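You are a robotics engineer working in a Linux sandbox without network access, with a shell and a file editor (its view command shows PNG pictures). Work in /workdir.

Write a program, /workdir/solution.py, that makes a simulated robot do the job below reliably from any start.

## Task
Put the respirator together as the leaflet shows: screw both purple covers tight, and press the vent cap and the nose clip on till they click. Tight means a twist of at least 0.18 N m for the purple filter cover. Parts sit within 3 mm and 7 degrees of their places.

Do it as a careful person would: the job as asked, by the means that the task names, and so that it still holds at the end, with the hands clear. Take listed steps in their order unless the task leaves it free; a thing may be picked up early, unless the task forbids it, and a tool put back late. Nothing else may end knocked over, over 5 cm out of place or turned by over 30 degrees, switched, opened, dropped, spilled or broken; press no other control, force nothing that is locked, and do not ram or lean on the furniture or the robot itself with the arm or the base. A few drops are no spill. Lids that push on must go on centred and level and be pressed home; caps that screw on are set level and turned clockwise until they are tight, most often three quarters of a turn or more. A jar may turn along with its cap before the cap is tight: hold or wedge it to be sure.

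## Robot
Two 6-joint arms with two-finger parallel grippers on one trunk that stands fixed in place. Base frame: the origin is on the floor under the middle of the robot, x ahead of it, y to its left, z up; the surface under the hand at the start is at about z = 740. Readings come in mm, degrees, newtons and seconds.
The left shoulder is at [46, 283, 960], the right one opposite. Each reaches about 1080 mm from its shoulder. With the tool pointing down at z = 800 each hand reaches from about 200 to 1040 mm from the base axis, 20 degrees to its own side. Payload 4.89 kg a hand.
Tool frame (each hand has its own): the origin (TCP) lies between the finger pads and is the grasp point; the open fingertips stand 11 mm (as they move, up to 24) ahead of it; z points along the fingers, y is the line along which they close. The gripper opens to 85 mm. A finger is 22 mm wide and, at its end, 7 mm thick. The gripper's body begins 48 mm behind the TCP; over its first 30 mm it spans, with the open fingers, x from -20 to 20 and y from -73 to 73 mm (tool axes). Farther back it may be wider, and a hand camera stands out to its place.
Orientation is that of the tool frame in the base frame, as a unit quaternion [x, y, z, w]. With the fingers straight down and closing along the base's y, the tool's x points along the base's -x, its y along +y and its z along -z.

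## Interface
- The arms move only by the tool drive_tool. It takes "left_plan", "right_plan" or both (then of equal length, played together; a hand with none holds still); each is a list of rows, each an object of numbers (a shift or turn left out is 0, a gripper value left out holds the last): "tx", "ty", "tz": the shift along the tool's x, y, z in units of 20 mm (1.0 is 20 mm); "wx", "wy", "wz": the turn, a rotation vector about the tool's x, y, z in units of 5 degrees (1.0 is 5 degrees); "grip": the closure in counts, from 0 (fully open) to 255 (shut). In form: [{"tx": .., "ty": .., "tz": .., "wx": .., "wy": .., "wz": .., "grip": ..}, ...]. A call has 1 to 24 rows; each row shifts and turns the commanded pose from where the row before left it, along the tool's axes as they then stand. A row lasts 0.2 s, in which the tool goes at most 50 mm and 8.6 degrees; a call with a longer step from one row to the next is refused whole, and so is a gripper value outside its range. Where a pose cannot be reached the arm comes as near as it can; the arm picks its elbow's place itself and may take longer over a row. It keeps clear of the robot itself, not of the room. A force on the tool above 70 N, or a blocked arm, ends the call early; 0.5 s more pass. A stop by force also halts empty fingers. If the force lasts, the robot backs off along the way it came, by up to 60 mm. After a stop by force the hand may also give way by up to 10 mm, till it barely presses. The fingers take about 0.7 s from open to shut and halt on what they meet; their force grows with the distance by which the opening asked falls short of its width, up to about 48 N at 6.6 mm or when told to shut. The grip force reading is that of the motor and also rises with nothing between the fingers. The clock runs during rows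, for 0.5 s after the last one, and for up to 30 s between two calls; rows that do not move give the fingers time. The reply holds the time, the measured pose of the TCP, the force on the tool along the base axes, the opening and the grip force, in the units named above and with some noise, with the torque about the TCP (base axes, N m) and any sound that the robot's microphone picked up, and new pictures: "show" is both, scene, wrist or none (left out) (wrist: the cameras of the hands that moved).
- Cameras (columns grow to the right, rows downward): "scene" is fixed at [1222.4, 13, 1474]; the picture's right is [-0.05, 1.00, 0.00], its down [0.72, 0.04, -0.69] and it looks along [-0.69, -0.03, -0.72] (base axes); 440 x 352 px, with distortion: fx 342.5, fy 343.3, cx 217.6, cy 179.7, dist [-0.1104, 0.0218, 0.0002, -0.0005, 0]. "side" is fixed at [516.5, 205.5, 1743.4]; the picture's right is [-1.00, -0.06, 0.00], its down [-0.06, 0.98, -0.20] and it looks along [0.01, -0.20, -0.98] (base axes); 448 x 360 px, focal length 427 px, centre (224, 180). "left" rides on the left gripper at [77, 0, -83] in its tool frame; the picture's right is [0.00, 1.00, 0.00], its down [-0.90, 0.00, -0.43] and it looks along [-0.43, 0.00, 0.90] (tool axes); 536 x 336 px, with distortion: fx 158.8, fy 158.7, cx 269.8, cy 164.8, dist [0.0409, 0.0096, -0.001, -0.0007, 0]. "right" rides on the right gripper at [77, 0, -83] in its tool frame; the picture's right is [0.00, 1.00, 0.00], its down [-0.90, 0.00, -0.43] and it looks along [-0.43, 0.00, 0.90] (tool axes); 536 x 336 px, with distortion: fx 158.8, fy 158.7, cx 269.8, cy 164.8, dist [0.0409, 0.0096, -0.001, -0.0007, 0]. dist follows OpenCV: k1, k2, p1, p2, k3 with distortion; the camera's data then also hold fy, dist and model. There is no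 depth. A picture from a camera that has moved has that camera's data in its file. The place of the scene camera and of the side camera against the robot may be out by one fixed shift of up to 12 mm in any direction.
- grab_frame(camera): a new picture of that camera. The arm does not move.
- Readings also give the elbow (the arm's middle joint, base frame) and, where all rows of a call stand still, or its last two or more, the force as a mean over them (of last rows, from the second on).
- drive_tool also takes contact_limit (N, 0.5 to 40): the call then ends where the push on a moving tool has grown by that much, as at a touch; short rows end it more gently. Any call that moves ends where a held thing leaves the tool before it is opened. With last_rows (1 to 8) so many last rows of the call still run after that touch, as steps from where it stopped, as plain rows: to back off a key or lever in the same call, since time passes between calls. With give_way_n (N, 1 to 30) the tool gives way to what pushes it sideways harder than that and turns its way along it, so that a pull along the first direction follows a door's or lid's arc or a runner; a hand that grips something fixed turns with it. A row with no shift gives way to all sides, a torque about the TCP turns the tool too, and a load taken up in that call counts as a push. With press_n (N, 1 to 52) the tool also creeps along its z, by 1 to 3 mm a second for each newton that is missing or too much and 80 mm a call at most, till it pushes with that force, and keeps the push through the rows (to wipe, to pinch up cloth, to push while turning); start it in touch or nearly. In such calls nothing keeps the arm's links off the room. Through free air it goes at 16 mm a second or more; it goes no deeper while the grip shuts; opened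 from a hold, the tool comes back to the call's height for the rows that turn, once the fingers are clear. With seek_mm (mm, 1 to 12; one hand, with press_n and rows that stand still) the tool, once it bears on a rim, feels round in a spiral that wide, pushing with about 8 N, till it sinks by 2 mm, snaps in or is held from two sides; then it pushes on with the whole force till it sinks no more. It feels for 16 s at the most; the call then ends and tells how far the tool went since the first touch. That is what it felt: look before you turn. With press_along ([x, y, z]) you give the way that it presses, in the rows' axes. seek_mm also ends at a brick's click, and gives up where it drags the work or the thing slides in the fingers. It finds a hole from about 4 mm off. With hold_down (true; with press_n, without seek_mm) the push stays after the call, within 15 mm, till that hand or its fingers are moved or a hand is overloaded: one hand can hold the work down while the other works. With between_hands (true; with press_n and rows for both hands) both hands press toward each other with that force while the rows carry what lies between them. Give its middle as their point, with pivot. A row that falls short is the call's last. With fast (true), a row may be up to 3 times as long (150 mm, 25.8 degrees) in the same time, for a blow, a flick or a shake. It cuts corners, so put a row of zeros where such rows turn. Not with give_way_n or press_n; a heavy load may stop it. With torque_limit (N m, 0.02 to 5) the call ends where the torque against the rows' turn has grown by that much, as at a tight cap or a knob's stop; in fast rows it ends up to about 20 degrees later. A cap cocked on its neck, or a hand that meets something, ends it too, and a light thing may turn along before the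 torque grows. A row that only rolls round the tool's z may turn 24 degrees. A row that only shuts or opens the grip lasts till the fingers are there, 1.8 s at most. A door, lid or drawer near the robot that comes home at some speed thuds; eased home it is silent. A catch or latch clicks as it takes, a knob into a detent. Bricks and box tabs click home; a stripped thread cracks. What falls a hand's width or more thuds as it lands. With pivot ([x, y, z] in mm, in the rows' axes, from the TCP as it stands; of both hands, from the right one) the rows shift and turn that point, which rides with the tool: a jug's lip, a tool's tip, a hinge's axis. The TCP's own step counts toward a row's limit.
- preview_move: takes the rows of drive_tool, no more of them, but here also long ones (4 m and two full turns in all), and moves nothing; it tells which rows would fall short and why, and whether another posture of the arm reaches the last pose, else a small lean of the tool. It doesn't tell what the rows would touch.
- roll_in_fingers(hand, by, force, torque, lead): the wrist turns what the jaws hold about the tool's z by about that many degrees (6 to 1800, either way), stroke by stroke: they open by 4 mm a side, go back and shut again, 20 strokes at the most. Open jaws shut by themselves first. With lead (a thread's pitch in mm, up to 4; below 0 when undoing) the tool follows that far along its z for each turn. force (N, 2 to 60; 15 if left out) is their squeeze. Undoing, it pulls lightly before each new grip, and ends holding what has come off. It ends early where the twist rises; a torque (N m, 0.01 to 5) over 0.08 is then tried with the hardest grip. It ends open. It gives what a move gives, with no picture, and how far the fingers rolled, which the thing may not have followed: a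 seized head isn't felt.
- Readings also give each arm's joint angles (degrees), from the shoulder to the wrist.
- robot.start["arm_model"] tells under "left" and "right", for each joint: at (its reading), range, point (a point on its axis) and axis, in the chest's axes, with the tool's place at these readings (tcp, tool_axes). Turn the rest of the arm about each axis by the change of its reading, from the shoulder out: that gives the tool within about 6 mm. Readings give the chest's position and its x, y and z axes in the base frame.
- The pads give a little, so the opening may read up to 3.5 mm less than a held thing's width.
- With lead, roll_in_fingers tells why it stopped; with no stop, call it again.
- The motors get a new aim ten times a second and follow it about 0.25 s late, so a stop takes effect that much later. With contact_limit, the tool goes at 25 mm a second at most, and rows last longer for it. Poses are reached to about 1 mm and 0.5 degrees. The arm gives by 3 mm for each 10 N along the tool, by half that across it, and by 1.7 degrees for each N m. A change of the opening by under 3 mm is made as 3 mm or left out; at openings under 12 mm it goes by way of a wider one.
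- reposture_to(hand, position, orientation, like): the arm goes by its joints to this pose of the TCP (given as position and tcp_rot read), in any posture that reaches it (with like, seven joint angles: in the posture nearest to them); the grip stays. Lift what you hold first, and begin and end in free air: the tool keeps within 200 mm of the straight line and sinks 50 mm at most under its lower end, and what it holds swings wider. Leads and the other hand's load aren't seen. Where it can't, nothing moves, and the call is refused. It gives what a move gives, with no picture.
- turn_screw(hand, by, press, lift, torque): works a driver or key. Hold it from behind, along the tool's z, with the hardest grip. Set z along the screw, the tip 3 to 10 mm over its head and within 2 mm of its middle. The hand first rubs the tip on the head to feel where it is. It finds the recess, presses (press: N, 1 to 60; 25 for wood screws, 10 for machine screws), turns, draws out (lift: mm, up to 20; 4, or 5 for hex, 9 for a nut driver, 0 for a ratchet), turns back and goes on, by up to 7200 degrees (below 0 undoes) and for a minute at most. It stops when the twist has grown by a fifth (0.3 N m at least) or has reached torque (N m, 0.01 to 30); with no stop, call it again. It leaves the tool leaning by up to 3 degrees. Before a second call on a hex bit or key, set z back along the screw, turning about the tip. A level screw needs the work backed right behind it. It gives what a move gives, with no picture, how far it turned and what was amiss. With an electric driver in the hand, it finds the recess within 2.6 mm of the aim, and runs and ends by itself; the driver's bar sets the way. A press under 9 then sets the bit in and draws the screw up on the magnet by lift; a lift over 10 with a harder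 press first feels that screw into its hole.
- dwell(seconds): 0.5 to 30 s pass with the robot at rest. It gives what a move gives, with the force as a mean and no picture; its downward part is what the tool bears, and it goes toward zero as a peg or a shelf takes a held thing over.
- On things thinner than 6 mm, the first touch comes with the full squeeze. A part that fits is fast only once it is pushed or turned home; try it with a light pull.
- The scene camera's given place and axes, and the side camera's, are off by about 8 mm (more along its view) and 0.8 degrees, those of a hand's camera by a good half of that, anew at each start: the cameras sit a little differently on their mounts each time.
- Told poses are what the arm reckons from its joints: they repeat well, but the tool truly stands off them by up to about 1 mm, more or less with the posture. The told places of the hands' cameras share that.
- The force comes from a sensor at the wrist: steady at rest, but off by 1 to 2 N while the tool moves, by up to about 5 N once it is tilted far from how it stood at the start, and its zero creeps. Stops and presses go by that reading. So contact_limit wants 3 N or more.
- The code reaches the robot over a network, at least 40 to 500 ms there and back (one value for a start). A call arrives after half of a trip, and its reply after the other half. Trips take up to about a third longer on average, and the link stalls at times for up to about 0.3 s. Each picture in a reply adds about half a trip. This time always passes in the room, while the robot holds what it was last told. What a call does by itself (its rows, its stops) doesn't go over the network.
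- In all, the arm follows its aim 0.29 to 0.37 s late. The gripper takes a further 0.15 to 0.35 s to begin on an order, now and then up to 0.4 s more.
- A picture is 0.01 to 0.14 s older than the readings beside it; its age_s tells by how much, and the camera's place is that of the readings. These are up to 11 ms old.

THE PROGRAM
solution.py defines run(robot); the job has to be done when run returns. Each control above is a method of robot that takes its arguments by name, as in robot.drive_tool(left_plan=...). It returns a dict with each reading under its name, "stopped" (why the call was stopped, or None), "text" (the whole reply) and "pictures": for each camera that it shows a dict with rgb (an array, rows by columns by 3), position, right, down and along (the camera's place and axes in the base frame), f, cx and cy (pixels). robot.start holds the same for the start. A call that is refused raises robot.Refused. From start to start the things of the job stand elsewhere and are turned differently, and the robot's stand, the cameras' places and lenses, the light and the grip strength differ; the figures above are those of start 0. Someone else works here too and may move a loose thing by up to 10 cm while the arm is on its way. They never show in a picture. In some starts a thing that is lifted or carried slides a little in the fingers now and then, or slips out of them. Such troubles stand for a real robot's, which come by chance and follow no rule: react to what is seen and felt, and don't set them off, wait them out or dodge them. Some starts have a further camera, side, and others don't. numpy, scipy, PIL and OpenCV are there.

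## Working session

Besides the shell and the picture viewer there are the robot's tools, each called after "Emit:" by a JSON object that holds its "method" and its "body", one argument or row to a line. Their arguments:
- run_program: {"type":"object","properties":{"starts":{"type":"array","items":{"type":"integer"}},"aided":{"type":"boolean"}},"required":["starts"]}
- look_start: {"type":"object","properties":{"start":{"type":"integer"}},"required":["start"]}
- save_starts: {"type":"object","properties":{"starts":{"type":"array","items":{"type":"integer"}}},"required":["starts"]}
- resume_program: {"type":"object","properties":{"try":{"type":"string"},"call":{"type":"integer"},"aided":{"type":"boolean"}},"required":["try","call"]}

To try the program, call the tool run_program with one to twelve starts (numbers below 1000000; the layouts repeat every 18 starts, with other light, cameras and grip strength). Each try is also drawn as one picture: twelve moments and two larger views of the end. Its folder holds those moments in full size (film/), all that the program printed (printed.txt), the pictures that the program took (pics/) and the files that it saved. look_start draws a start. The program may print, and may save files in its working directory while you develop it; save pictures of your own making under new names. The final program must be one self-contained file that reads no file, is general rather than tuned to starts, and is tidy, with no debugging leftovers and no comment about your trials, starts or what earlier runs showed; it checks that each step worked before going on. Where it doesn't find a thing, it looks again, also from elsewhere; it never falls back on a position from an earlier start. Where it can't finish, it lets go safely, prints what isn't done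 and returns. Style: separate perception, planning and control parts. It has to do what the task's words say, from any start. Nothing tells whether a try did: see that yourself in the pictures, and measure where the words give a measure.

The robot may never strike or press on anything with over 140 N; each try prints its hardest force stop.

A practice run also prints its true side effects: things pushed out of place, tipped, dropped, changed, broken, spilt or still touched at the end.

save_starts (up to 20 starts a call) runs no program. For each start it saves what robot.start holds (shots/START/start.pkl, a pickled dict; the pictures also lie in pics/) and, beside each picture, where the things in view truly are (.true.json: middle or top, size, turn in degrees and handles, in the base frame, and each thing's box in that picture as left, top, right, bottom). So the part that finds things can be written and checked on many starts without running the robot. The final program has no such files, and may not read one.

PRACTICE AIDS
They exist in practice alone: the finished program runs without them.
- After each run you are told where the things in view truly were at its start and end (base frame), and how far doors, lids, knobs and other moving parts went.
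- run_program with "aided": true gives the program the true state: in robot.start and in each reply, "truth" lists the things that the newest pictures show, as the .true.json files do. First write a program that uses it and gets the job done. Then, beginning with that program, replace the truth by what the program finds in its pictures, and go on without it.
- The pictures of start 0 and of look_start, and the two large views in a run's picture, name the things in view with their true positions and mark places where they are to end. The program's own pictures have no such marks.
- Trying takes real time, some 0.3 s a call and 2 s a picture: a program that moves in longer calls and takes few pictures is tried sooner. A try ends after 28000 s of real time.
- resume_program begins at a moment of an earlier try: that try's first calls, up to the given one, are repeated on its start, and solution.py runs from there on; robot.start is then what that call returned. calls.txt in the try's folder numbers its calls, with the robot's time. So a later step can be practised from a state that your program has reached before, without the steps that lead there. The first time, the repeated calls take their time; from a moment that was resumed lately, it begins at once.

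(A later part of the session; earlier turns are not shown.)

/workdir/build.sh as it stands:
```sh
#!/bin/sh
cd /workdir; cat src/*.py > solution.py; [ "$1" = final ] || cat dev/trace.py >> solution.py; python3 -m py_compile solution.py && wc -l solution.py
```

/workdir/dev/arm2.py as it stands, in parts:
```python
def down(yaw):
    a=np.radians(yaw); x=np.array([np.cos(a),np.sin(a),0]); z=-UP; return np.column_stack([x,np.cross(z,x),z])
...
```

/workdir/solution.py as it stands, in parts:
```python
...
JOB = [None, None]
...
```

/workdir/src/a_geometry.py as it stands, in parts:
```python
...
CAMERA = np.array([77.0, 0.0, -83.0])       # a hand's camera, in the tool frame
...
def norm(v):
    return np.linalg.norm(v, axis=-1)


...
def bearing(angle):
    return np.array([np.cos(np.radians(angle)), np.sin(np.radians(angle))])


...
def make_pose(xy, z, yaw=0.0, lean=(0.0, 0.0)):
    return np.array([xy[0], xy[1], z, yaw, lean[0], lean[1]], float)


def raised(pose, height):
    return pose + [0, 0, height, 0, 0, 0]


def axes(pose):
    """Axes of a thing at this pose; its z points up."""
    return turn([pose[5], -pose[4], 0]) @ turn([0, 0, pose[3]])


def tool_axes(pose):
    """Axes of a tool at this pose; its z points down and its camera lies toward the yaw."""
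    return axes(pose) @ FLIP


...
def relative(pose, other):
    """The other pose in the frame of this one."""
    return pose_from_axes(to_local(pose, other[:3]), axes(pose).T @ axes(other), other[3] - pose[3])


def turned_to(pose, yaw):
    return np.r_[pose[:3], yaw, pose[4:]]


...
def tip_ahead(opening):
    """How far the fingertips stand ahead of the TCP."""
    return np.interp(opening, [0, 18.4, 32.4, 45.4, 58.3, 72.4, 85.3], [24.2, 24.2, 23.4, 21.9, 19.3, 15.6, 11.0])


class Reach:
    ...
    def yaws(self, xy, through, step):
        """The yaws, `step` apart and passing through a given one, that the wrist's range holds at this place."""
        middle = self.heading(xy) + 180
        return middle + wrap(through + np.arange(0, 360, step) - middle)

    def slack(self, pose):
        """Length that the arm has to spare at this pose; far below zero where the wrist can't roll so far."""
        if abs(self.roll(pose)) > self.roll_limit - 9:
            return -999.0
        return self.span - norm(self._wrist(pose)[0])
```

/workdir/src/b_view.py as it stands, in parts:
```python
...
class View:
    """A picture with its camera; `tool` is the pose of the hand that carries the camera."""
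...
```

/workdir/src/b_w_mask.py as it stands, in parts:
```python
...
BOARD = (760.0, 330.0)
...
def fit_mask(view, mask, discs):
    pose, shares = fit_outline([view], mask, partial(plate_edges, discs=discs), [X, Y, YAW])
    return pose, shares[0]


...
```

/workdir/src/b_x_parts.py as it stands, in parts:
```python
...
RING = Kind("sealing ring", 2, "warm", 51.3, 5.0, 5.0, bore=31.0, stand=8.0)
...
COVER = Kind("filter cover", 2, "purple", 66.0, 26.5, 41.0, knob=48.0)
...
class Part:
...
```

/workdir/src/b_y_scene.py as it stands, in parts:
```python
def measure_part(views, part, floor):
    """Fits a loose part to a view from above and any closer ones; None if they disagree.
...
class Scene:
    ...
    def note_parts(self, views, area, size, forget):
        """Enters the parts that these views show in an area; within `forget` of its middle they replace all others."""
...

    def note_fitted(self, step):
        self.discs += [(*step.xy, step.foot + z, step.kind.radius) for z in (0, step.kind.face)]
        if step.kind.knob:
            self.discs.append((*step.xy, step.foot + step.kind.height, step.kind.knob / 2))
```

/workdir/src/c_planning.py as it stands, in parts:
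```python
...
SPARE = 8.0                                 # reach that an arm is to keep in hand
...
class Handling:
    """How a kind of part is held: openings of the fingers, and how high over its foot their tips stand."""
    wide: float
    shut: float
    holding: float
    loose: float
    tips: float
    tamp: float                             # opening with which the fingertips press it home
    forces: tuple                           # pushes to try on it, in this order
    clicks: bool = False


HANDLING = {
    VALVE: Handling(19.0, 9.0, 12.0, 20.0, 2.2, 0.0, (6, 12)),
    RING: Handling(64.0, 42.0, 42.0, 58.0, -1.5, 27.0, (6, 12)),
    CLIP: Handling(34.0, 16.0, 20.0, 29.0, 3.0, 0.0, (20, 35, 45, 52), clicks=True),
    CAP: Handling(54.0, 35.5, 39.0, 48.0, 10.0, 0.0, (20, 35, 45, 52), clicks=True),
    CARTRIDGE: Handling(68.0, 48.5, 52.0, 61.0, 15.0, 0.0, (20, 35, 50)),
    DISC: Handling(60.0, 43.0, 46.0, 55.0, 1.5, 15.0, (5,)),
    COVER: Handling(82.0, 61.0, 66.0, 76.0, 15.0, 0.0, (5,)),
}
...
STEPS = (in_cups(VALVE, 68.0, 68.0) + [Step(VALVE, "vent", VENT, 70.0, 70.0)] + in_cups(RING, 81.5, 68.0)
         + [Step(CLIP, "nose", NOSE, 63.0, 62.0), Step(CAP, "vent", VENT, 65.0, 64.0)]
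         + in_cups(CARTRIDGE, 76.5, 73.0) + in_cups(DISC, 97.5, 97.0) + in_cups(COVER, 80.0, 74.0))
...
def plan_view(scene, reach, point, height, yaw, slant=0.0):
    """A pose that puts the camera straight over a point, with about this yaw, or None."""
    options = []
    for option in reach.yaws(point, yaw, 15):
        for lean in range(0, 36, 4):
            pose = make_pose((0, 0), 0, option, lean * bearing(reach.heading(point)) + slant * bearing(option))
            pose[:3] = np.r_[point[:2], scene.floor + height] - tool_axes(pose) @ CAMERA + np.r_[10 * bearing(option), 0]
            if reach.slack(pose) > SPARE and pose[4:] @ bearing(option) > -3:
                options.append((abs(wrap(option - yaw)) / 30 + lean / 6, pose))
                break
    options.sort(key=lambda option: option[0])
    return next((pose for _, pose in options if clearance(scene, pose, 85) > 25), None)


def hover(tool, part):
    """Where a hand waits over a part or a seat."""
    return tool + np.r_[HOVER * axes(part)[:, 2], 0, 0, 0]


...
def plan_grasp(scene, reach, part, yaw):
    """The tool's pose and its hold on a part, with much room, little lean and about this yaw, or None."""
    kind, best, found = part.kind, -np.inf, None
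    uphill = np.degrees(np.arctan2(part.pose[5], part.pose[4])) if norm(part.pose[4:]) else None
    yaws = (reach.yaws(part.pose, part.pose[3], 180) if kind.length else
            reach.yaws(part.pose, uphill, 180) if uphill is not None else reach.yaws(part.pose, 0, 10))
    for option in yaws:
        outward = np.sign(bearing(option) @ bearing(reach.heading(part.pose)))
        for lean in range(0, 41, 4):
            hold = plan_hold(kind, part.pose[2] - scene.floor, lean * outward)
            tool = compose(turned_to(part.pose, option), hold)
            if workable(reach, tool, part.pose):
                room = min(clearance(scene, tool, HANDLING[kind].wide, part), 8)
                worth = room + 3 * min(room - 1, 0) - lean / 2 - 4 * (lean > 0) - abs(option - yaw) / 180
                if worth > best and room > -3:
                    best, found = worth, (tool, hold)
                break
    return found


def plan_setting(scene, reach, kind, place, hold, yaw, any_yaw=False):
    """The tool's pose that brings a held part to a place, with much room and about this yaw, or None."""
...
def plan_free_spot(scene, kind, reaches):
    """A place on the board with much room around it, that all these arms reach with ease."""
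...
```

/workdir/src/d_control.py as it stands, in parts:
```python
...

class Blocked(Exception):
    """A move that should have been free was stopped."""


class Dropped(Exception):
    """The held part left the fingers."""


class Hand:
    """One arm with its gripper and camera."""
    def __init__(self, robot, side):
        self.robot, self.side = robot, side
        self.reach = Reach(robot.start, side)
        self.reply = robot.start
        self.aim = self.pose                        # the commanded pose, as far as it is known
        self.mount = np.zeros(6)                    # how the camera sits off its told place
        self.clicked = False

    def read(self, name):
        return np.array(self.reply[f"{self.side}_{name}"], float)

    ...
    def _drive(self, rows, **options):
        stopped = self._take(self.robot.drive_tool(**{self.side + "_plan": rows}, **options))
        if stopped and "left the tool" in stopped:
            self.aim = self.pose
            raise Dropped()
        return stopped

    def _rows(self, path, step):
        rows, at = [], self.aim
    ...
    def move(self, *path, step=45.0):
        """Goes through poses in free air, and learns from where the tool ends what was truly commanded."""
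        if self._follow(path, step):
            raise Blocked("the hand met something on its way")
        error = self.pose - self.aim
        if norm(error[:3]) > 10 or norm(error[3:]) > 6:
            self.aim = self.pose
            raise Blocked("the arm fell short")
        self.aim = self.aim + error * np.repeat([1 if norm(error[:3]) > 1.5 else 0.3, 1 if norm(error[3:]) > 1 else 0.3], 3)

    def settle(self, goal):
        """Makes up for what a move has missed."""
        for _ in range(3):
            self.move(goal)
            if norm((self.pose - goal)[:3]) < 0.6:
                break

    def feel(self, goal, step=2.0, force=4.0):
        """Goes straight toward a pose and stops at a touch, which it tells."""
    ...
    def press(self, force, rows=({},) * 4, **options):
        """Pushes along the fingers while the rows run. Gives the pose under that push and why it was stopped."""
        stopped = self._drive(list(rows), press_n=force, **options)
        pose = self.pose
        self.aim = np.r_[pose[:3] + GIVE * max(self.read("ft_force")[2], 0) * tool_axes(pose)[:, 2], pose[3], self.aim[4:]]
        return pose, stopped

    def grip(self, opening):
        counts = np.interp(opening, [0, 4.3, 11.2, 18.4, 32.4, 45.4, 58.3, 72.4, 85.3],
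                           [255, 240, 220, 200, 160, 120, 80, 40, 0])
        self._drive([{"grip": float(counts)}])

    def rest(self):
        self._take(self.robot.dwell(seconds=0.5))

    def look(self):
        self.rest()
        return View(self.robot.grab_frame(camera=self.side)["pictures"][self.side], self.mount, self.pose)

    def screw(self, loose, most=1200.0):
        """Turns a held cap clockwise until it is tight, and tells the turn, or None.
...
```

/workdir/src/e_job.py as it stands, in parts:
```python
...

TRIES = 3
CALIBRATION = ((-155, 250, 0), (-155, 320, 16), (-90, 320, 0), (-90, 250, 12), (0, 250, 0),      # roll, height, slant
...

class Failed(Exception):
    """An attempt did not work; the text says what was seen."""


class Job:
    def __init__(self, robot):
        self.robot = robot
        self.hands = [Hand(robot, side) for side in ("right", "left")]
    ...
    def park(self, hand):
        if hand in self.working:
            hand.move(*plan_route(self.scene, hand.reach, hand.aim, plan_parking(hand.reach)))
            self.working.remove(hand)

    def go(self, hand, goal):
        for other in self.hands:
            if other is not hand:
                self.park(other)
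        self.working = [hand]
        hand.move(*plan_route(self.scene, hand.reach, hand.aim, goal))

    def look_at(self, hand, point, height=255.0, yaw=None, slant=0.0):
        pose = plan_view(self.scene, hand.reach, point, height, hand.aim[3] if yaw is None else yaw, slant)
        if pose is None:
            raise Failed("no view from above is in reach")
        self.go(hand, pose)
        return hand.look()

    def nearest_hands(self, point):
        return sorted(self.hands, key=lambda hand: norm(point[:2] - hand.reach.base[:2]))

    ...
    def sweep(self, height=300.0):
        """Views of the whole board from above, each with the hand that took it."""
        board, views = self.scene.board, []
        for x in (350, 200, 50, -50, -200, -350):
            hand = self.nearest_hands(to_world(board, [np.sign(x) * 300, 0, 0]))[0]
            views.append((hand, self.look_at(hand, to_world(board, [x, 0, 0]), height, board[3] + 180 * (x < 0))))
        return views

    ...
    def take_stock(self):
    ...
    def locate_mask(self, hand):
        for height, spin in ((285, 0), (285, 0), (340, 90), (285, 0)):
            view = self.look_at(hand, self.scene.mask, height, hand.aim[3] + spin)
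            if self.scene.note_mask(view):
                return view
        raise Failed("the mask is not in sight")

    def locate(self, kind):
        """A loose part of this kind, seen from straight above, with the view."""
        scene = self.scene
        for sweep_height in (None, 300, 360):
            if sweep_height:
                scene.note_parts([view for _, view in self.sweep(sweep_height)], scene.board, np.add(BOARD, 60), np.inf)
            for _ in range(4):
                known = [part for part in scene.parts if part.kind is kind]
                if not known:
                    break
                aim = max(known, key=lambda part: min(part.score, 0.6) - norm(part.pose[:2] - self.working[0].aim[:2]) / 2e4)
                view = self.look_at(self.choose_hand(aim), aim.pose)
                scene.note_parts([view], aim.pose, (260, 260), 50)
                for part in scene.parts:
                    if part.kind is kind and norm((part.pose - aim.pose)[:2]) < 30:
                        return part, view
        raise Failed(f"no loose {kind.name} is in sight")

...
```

```bash
cd /workdir && python3 - <<'E'
p='src/b_y_scene.py'; s=open(p).read()
s=s.replace('''    def note_fitted(self, step):''','''    def mask_stayed(self, view):
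        pose, share = fit_mask(view, self.mask, self.discs)
        return share > 0.06 and norm((pose - self.mask)[:2]) < 2.5

    def note_fitted(self, step):''')
open(p,'w').write(s)

p='src/c_planning.py'; s=open(p).read()
s=s.replace("CLIP: Handling(34.0, 16.0, 20.0, 29.0, 3.0,","CLIP: Handling(34.0, 16.0, 20.0, 29.0, 1.8,")
s=s.replace("CAP: Handling(54.0, 35.5, 39.0, 48.0, 10.0,","CAP: Handling(54.0, 35.5, 39.0, 48.0, 6.0,")
s=s.replace("CARTRIDGE: Handling(68.0, 48.5, 52.0, 61.0, 15.0,","CARTRIDGE: Handling(68.0, 48.5, 52.0, 61.0, 11.0,")
s=s.replace("DISC: Handling(60.0, 43.0, 46.0, 55.0, 1.5,","DISC: Handling(60.0, 43.0, 46.0, 55.0, 0.0,")
s=s.replace("COVER: Handling(82.0, 61.0, 66.0, 76.0, 15.0,","COVER: Handling(82.0, 61.0, 66.0, 76.0, 12.0,")
s=s.replace('''            pose[:3] = np.r_[point[:2], scene.floor + height] - tool_axes(pose) @ CAMERA + np.r_[10 * bearing(option), 0]
            if reach.slack(pose) > SPARE and pose[4:] @ bearing(option) > -3:
''','''            pitch = pose[4:] @ bearing(option)
            ahead = height * np.tan(np.radians(min(2, 14 - pitch))) * bearing(option)       # keeps it clear of the fingers
            pose[:3] = np.r_[point[:2] + ahead, scene.floor + height] - tool_axes(pose) @ CAMERA
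            if reach.slack(pose) > SPARE and pitch > -3:
''')
s=s.replace('''reach.yaws(part.pose, uphill, 180) if uphill is not None else reach.yaws(part.pose, 0, 10))
''','''reach.yaws(part.pose, uphill, 180) if uphill is not None else reach.yaws(part.pose, scene.board[3], 10))
    on_rails = part.pose[2] > scene.floor + 4 and kind.stand > 0
''')
s=s.replace('''                if worth > best and room > -3:''','''                worth -= 6 * on_rails * abs(bearing(option - scene.board[3])[0])            # the fingers close across the rails
                if worth > best and room > -3:''')
open(p,'w').write(s)

p='src/d_control.py'; s=open(p).read()
s=s.replace('''class Blocked(Exception):
    """A move that should have been free was stopped."""


class Dropped(Exception):
    """The held part left the fingers."""
''','''class Failed(Exception):
    """Something did not work; the text says what was seen or felt."""


class Dropped(Failed):
    """The held part left the fingers."""
''')
s=s.replace("raise Blocked(","raise Failed(").replace("raise Dropped()",'raise Dropped("the part left the fingers")')
s=s.replace('''        self.clicked = False

''','''        self.hold = None                            # the tool's pose in the frame of the part that it holds
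        self.clicked = False

''')
s=s.replace('''        stopped = self._take(self.robot.drive_tool(**{self.side + "_plan": rows}, **options))
        if stopped and "left the tool" in stopped:
            self.aim = self.pose
''','''        try:
            stopped = self._take(self.robot.drive_tool(**{self.side + "_plan": rows}, **options))
        except self.robot.Refused as refusal:
            raise Failed(f"a move was refused: {refusal}") from refusal
        if stopped and "left the tool" in stopped:
            self.aim, self.hold = self.pose, None
''')
s=s.replace('''    def rest(self):''','''    def release(self, opening):
        self.hold = None
        self.grip(opening)

    def rest(self):''')
open(p,'w').write(s)

p='src/e_job.py'; s=open(p).read()
s=s.replace('''class Failed(Exception):
    """An attempt did not work; the text says what was seen."""


''','').replace("TRIES = 3","TRIES = 5")
a=s.index("    def locate(self, kind):")
s=s[:a]+'''    def locate(self, step):
        """A loose part for this step, seen from above by the hand that is to take it, with the view."""
        scene = self.scene
        for sweep_height in (None, 300, 360):
            if sweep_height:
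                scene.note_parts([view for _, view in self.sweep(sweep_height)], scene.board, np.add(BOARD, 60), np.inf)
            for _ in range(5):
                known = [part for part in scene.parts if part.kind is step.kind]
                if not known:
                    break
                aim = max(known, key=lambda part: min(part.score, 0.6) - norm(part.pose[:2] - self.working[0].aim[:2]) / 2e4)
                hand = self.choose_hand(aim, step)
                view = self.look_at(hand, aim.pose)
                scene.note_parts([view], aim.pose, (260, 260), 50)
                for part in scene.parts:
                    if part.kind is step.kind and norm((part.pose - aim.pose)[:2]) < 30:
                        return hand, part, view
        raise Failed(f"no loose {step.kind.name} is in sight")

    def choose_hand(self, part, step):
        """The hand that can do most with a part: take it and fit it, or else take it with the least lean."""
        def worth(hand):
            grasp = plan_grasp(self.scene, hand.reach, part, hand.aim[3])
            return -np.inf if grasp is None else self.can_fit(hand, step, grasp[1]) - abs(grasp[1][4])

        return max(self.nearest_hands(part.pose), key=worth)

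    def can_fit(self, hand, step, hold):
        seat = step.seat(self.scene.mask, step.rest)
        return not hold[4] and plan_setting(self.scene, hand.reach, step.kind, seat, hold, 180) is not None

    # ---- Handling parts. ----

    def approach(self, hand, part, view):
        """Brings the open hand over a part, measuring it on the way. Gives the grasp."""
        scene, views = self.scene, [view]
        part.pose = measure_part(views, part, scene.floor)
        hand.grip(HANDLING[part.kind].wide)
        for _ in range(4):
            grasp = plan_grasp(scene, hand.reach, part, hand.aim[3])
            if grasp is None:
                raise Failed(f"the {part.kind.name} can't be reached")
            above = hover(grasp[0], part.pose)
            if len(views) > 1 and norm((above - hand.aim)[:3]) < 5 and norm((above - hand.aim)[3:]) < 12:
                hand.move(above)
                return grasp
            self.go(hand, above)
            views.append(hand.look())
            pose = measure_part(views, part, scene.floor)
            if pose is None:
                break
            part.pose = pose
        raise Failed(f"the {part.kind.name} is not where it was seen")

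    def take(self, hand, kind, pose, tool, hold):
        """From above a part, goes down, grips it and lifts it."""
        handling, way = HANDLING[kind], np.r_[axes(pose)[:, 2], 0, 0, 0]
        try:
            touched = hand.feel(tool + 6 * way, step=5.0, force=6.0)
            if not touched:
                hand.settle(tool + 6 * way)
                touched = hand.feel(tool) and (hand.pose - tool) @ way > 2
            if touched:
                raise Failed(f"the fingers met something over the {kind.name}")
            hand.grip(handling.shut)
            if abs(hand.opening - handling.holding) > 2.5 or hand.read("grip_force") < handling.squeeze:
                raise Failed(f"the fingers did not close on the {kind.name}")
        except Failed:
            hand.release(handling.wide)
            hand.move(hover(tool, pose))
            raise
        hand.hold = np.r_[relative(turned_to(pose, tool[3]), hand.pose)[:3] * [1, 0, 1], hold[3:]]
        hand.move(hover(tool, pose), step=20.0)

    def pick(self, step):
        """Takes a loose part for this step. Gives the hand."""
        hand, part, view = self.locate(step)
        part.score /= 2
        tool, hold = self.approach(hand, part, view)
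        self.take(hand, part.kind, part.pose, tool, hold)
        self.scene.parts.remove(part)
        return hand

    def lay_down(self, hand, kind):
        """Sets the held part on the board where either hand reaches it well."""
        scene = self.scene
        spot = plan_free_spot(scene, kind, [each.reach for each in self.hands])
        tool = plan_setting(scene, hand.reach, kind, spot, hand.hold, hand.aim[3], any_yaw=True)
        self.go(hand, hover(tool, spot))
        hand.look()
        if not hand.feel(raised(tool, 10), step=5.0, force=6.0):
            hand.feel(raised(tool, -4))
        hand.release(HANDLING[kind].wide)
        hand.move(hover(tool, spot), step=20.0)
        scene.parts.append(Part(kind, turned_to(spot, tool[3])))

    def aim_at_seat(self, hand, step):
        """Brings the held part over its seat. Gives the tool's pose that sets it down."""
        for _ in range(3):
            self.locate_mask(hand)
            seat = step.seat(self.scene.mask, step.rest)
            tool = plan_setting(self.scene, hand.reach, step.kind, seat, hand.hold, hand.aim[3])
            if tool is None:
                raise Failed(f"the {step.where} is out of reach")
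            self.go(hand, hover(tool, seat))
            if self.scene.mask_stayed(hand.look()):
                return tool
        raise Failed("the mask does not stay where it was seen")

    def set_on(self, hand, step):
        """Sets the held part on its seat, screws it tight if it is a cover, and lets go."""
        tool = self.aim_at_seat(hand, step)
        hand.clicked = False
        hand.settle(raised(tool, 28 if step.kind is COVER else 16))
        for _ in range(3):
            if not hand.feel(raised(tool, -4 * (step.kind is not RING))) or hand.pose[2] - tool[2] < 2:
                break
        else:
            hand.press(10, seek_mm=4)
        if step.kind is COVER:
            hand.screw(HANDLING[COVER].loose)
            hand.move(hand.pose)
        hand.release(HANDLING[step.kind].loose)

    def press_home(self, hand, step):
        """Pushes a part home with the fingertips, and tells how far it stands proud."""
        handling = HANDLING[step.kind]
        over = turned_to(step.seat(self.scene.mask, step.foot + step.kind.height + tip_ahead(handling.tamp)), hand.aim[3])
        hand.move(raised(over, 18), step=10.0)
        hand.grip(handling.tamp)
        hand.feel(raised(over, -4))
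        for force in handling.forces:
            proud = hand.press(force)[0][2] - over[2]
            if hand.clicked if handling.clicks else proud < 1.5:
                break
        hand.move(raised(over, 30), step=10.0)
        return proud

    def attempt(self, step):
        hand = self.pick(step)
        if not self.can_fit(hand, step, hand.hold):
            self.lay_down(hand, step.kind)
            hand = self.pick(step)
        self.set_on(hand, step)
        self.press_home(hand, step)
        self.scene.note_fitted(step)

    def recover(self, step, trouble):
        for hand in self.working:
            if isinstance(trouble, Dropped):
                self.scene.parts.append(Part(step.kind, make_pose(hand.aim, self.scene.floor)))
            if hand.hold is not None:
                self.lay_down(hand, step.kind)

    def run(self):
        self.take_stock()
        for step in STEPS:
            for _ in range(TRIES):
                try:
                    self.attempt(step)
                    break
                except Failed as trouble:
                    self.recover(step, trouble)
            else:
                return
        self.locate_mask(self.working[0])
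        for hand in self.hands:
            self.park(hand)


def run(robot):
    Job(robot).run()
'''
open(p,'w').write(s)
p='src/c_planning.py'; s=open(p).read()
s=s.replace('''    clicks: bool = False
''','''    clicks: bool = False
    squeeze: float = 6.0                    # least grip force that shows that it is held
''').replace("27.0, (6, 12)),","27.0, (6, 12), squeeze=0.5),")
open(p,'w').write(s)
E
cat > dev/trace.py <<'E'


# ---- development harness ----
import pickle, sys, time, traceback
np.set_printoptions(suppress=True, linewidth=200, precision=1)
LOG = []; TRACE = []; NOTES = []; JOB = [None, -1]
def say(text, loud=False):
    TRACE.append(text)
    if loud: NOTES.append(f's{JOB[1]}[{len(LOG)}] ' + text.strip()[:90])
def _where():
    f = sys._getframe(2)
    while f.f_code.co_name in ('look', 'look_at', '_w', '<listcomp>', '<genexpr>', '_look'): f = f.f_back
    return f.f_code.co_name
def _look(self):
    self.rest(); r = self.robot.grab_frame(camera=self.side); j = JOB[0]
    LOG.append(dict(tag=_where(), side=self.side, pic=r['pictures'][self.side], pose=self.pose, mount=self.mount, truth=r.get('truth'), opening=self.opening,
                    step=JOB[1], time=self.reply['time'], mask=j.scene.mask, board=j.scene.board, hold=self.hold, grip=float(self.read('grip_force'))))
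    return View(r['pictures'][self.side], self.mount, self.pose)
Hand.look = _look
def _trace(cls, name, show, before=None):
    inner = getattr(cls, name)
    def _w(self, *a, **k):
        if before: before(self, *a, **k)
        try: r = inner(self, *a, **k)
        except Exception as e:
            if not getattr(e, 'said', 0): say(f'  !{name}: {type(e).__name__} {e}', True)
            e.said = 1; raise
        text = show(self, r, *a, **k)
        if text: say(text)
        return r
    setattr(cls, name, _w)
def _step(j, step, *a): JOB[1] = STEPS.index(step)
_trace(Job, 'attempt', lambda *a: '', _step)
_trace(Job, 'pick', lambda j, h, s: f'[{len(LOG)}] t={h.reply["time"]:.0f} pick {s.kind.name} {h.side} at {h.pose} hold {h.hold} w={h.opening} g={h.read("grip_force")}')
_trace(Job, 'calibrate', lambda j, r, h: f'calibrated {h.side} {h.mount} mask {j.scene.mask}')
_trace(Job, 'take_stock', lambda j, r: 'stock ' + ' '.join(f'{p.kind.name.split()[0][:4]}{p.kind.name.split()[1][:4]}:{p.score:.2f}' for p in j.scene.parts))
_trace(Job, 'lay_down', lambda j, r, *a: f'   laid at {j.scene.parts[-1].pose}')
_trace(Job, 'aim_at_seat', lambda j, r, *a: f'   aim {r}')
_trace(Job, 'press_home', lambda j, r, h, s: f'   proud {r:.1f} clicked {h.clicked}')
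_trace(Hand, 'feel', lambda h, r, g, **k: f'      feel {r} {(h.pose - g)[:3]} F {h.read("ft_force")}' if h.hold is not None else '')
def _press(h, r, f, *a, **k):
    if 'seek_mm' in k: say(f'      seek {r[0]} ' + str(r[1]) + ' ' + h.reply['text'][:300].replace('\n', ' / '), True)
_trace(Hand, 'press', _press)
_trace(Hand, 'screw', lambda h, r, *a: f'   screwed {r} {h.pose} M {h.read("moment")}')
_take = Hand._take
def _take2(self, reply):
    heard = [l for l in reply['text'].splitlines() if 'heard' in l]
    s = reply['stopped']
    if heard or (s and 'force on the tool changed' not in s): say(f'     * {reply["time"]} {heard} {(s or "")[:110]} at {reply[self.side + "_position"]}', 'thud' in str(heard))
    return _take(self, reply)
Hand._take = _take2
_job_init = Job.__init__
def _init(self, robot): JOB[0] = self; _job_init(self, robot)
Job.__init__ = _init
_run = run
def run(robot):
    t = time.process_time()
    try: _run(robot)
    except Exception: say(traceback.format_exc()); print(traceback.format_exc()[-500:])
    print('last step', JOB[1], 'cpu', round(time.process_time() - t), 'pics', len(LOG), '|', ' | '.join(NOTES)[:900])
    open('trace.txt', 'w').write('\n'.join(TRACE) + '\n')
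    pickle.dump(dict(start=dict(robot.start), log=LOG), open('data.pkl', 'wb'))
E
./build.sh; cat dev/t_plan.py; python3 dev/t_plan.py 2>&1 | tail -22
```

```text
1260 solution.py
exec(open('dev/load.py').read())
from tru import truth
import time
for s in range(18):
    st=L(f'shots/{s}/start.pkl'); d=dict(truth=truth(s)); sc=Scene(tb(d)); sc.mask=tm(d); R={k:Reach(st,k) for k in('left','right')}; t0=time.time()
    sc.parts=[Part(k,make_pose(t['centre'],t['foot_top_z'][0] if t['tilt']<10 else 747,t['yaw'],(t['tilt']*bearing(-45)) if t['tilt']>10 else (0,0))) for k,t in tparts(d)]; sc.rails=[p.pose[:2] for p in sc.parts if p.kind.stand]
    out=[]
    for p in sc.parts:
        g={k:plan_grasp(sc,r,p,180) for k,r in R.items()}; step=[x for x in STEPS if x.kind is p.kind]
        ok=[k for k in g if g[k] and not g[k][1][4] and all(plan_setting(sc,R[k],p.kind,x.seat(sc.mask,x.rest),g[k][1],180) is not None for x in step)]
        if ok: 
            c=clearance(sc,g[ok[-1]][0],HANDLING[p.kind].wide,p)
            if c<6: out.append(f'{p.kind.name} room {c:.0f}')
            if norm(p.pose[4:]): out.append(f'tilted {ok} {g[ok[-1]][0].round()}')
        else: out.append(f'FERRY {p.kind.name} {p.pose[:2]} '+str({k:(int(round(v[1][4])),int(clearance(sc,v[0],HANDLING[p.kind].wide,p)),int(R[k].roll(v[0]))) for k,v in g.items() if v}))
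    sp=plan_free_spot(sc,COVER,R.values())
    print(s,len(sc.parts),out,sp if sp is None else to_local(sc.board,sp[:3])[:2].round(),round(time.time()-t0,1))
0 13 [] [ -60. -100.] 5.0
1 13 ["FERRY valve disc [895.  31.] {'left': (-4, 9, 8), 'right': (8, 18, 164)}", "tilted ['left', 'right'] [443. -47. 768. 135.  26. -26.]", "FERRY vent cap [1018.   54.] {'left': (-28, 9, 1)}"] [220.  80.] 5.0
2 13 ["FERRY vent cap [985. 148.] {'left': (-12, 34, -3)}"] [210.  40.] 4.9
3 13 [] [170.  10.] 6.8
4 13 ["FERRY vent cap [928.  63.] {'left': (-8, 17, -9), 'right': (-20, 16, 6)}"] [-170.   10.] 5.1
5 13 ["FERRY filter cover [932. 105.] {'left': (-4, 36, -6), 'right': (-28, 18, 9)}"] [  60. -100.] 7.5
6 13 ["FERRY filter cover [972.  90.] {'left': (-16, 12, 3), 'right': (40, 9, -160)}"] [200.  40.] 5.3
7 13 ['filter disc room 4'] [180.  30.] 7.8
8 13 ["tilted ['left', 'right'] [479.  -4. 765. 135.  33. -33.]"] [290.  60.] 5.2
9 13 ["FERRY filter disc [851. 104.] {'left': (0, 22, 32), 'right': (-12, 13, 32)}", "FERRY filter cover [977.  10.] {'left': (-24, 26, -12), 'right': (-24, 26, -8)}"] [  30. -110.] 5.2
10 13 ["tilted ['left', 'right'] [554. 136. 769. 135.  25. -25.]", "FERRY filter cover [983. 170.] {'left': (-12, 46, -2)}"] [ 320. -100.] 5.4
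11 13 ["FERRY filter cover [907.  60.] {'left': (-4, 25, -9), 'right': (-16, 15, 17)}"] [310.  20.] 6.1
12 13 ["FERRY valve disc [904. -22.] {'left': (-12, 8, -15), 'right': (-8, 12, 22)}", "FERRY vent cap [964.  96.] {'left': (-12, 39, -7), 'right': (-32, 25, -3)}", 'nose clip room 2'] [300.  40.] 5.5
13 13 ["FERRY filter cover [945. 197.] {'left': (-4, 10, 19)}"] [270. 110.] 4.2
14 13 ["tilted ['left', 'right'] [459. -31. 770. 135.  20. -20.]", "FERRY filter cover [955. 133.] {'left': (-8, 70, -4), 'right': (-40, 10, -12)}"] [190.  70.] 4.2
15 13 [] [300.  30.] 4.4
16 13 ["FERRY filter cover [984.  52.] {'left': (-20, 20, -9), 'right': (-32, 13, -6)}"] [310.  20.] 4.5
17 13 ["FERRY filter cover [945. 112.] {'left': (-8, 33, -6), 'right': (-32, 15, 9)}"] [  50. -110.] 4.7
```

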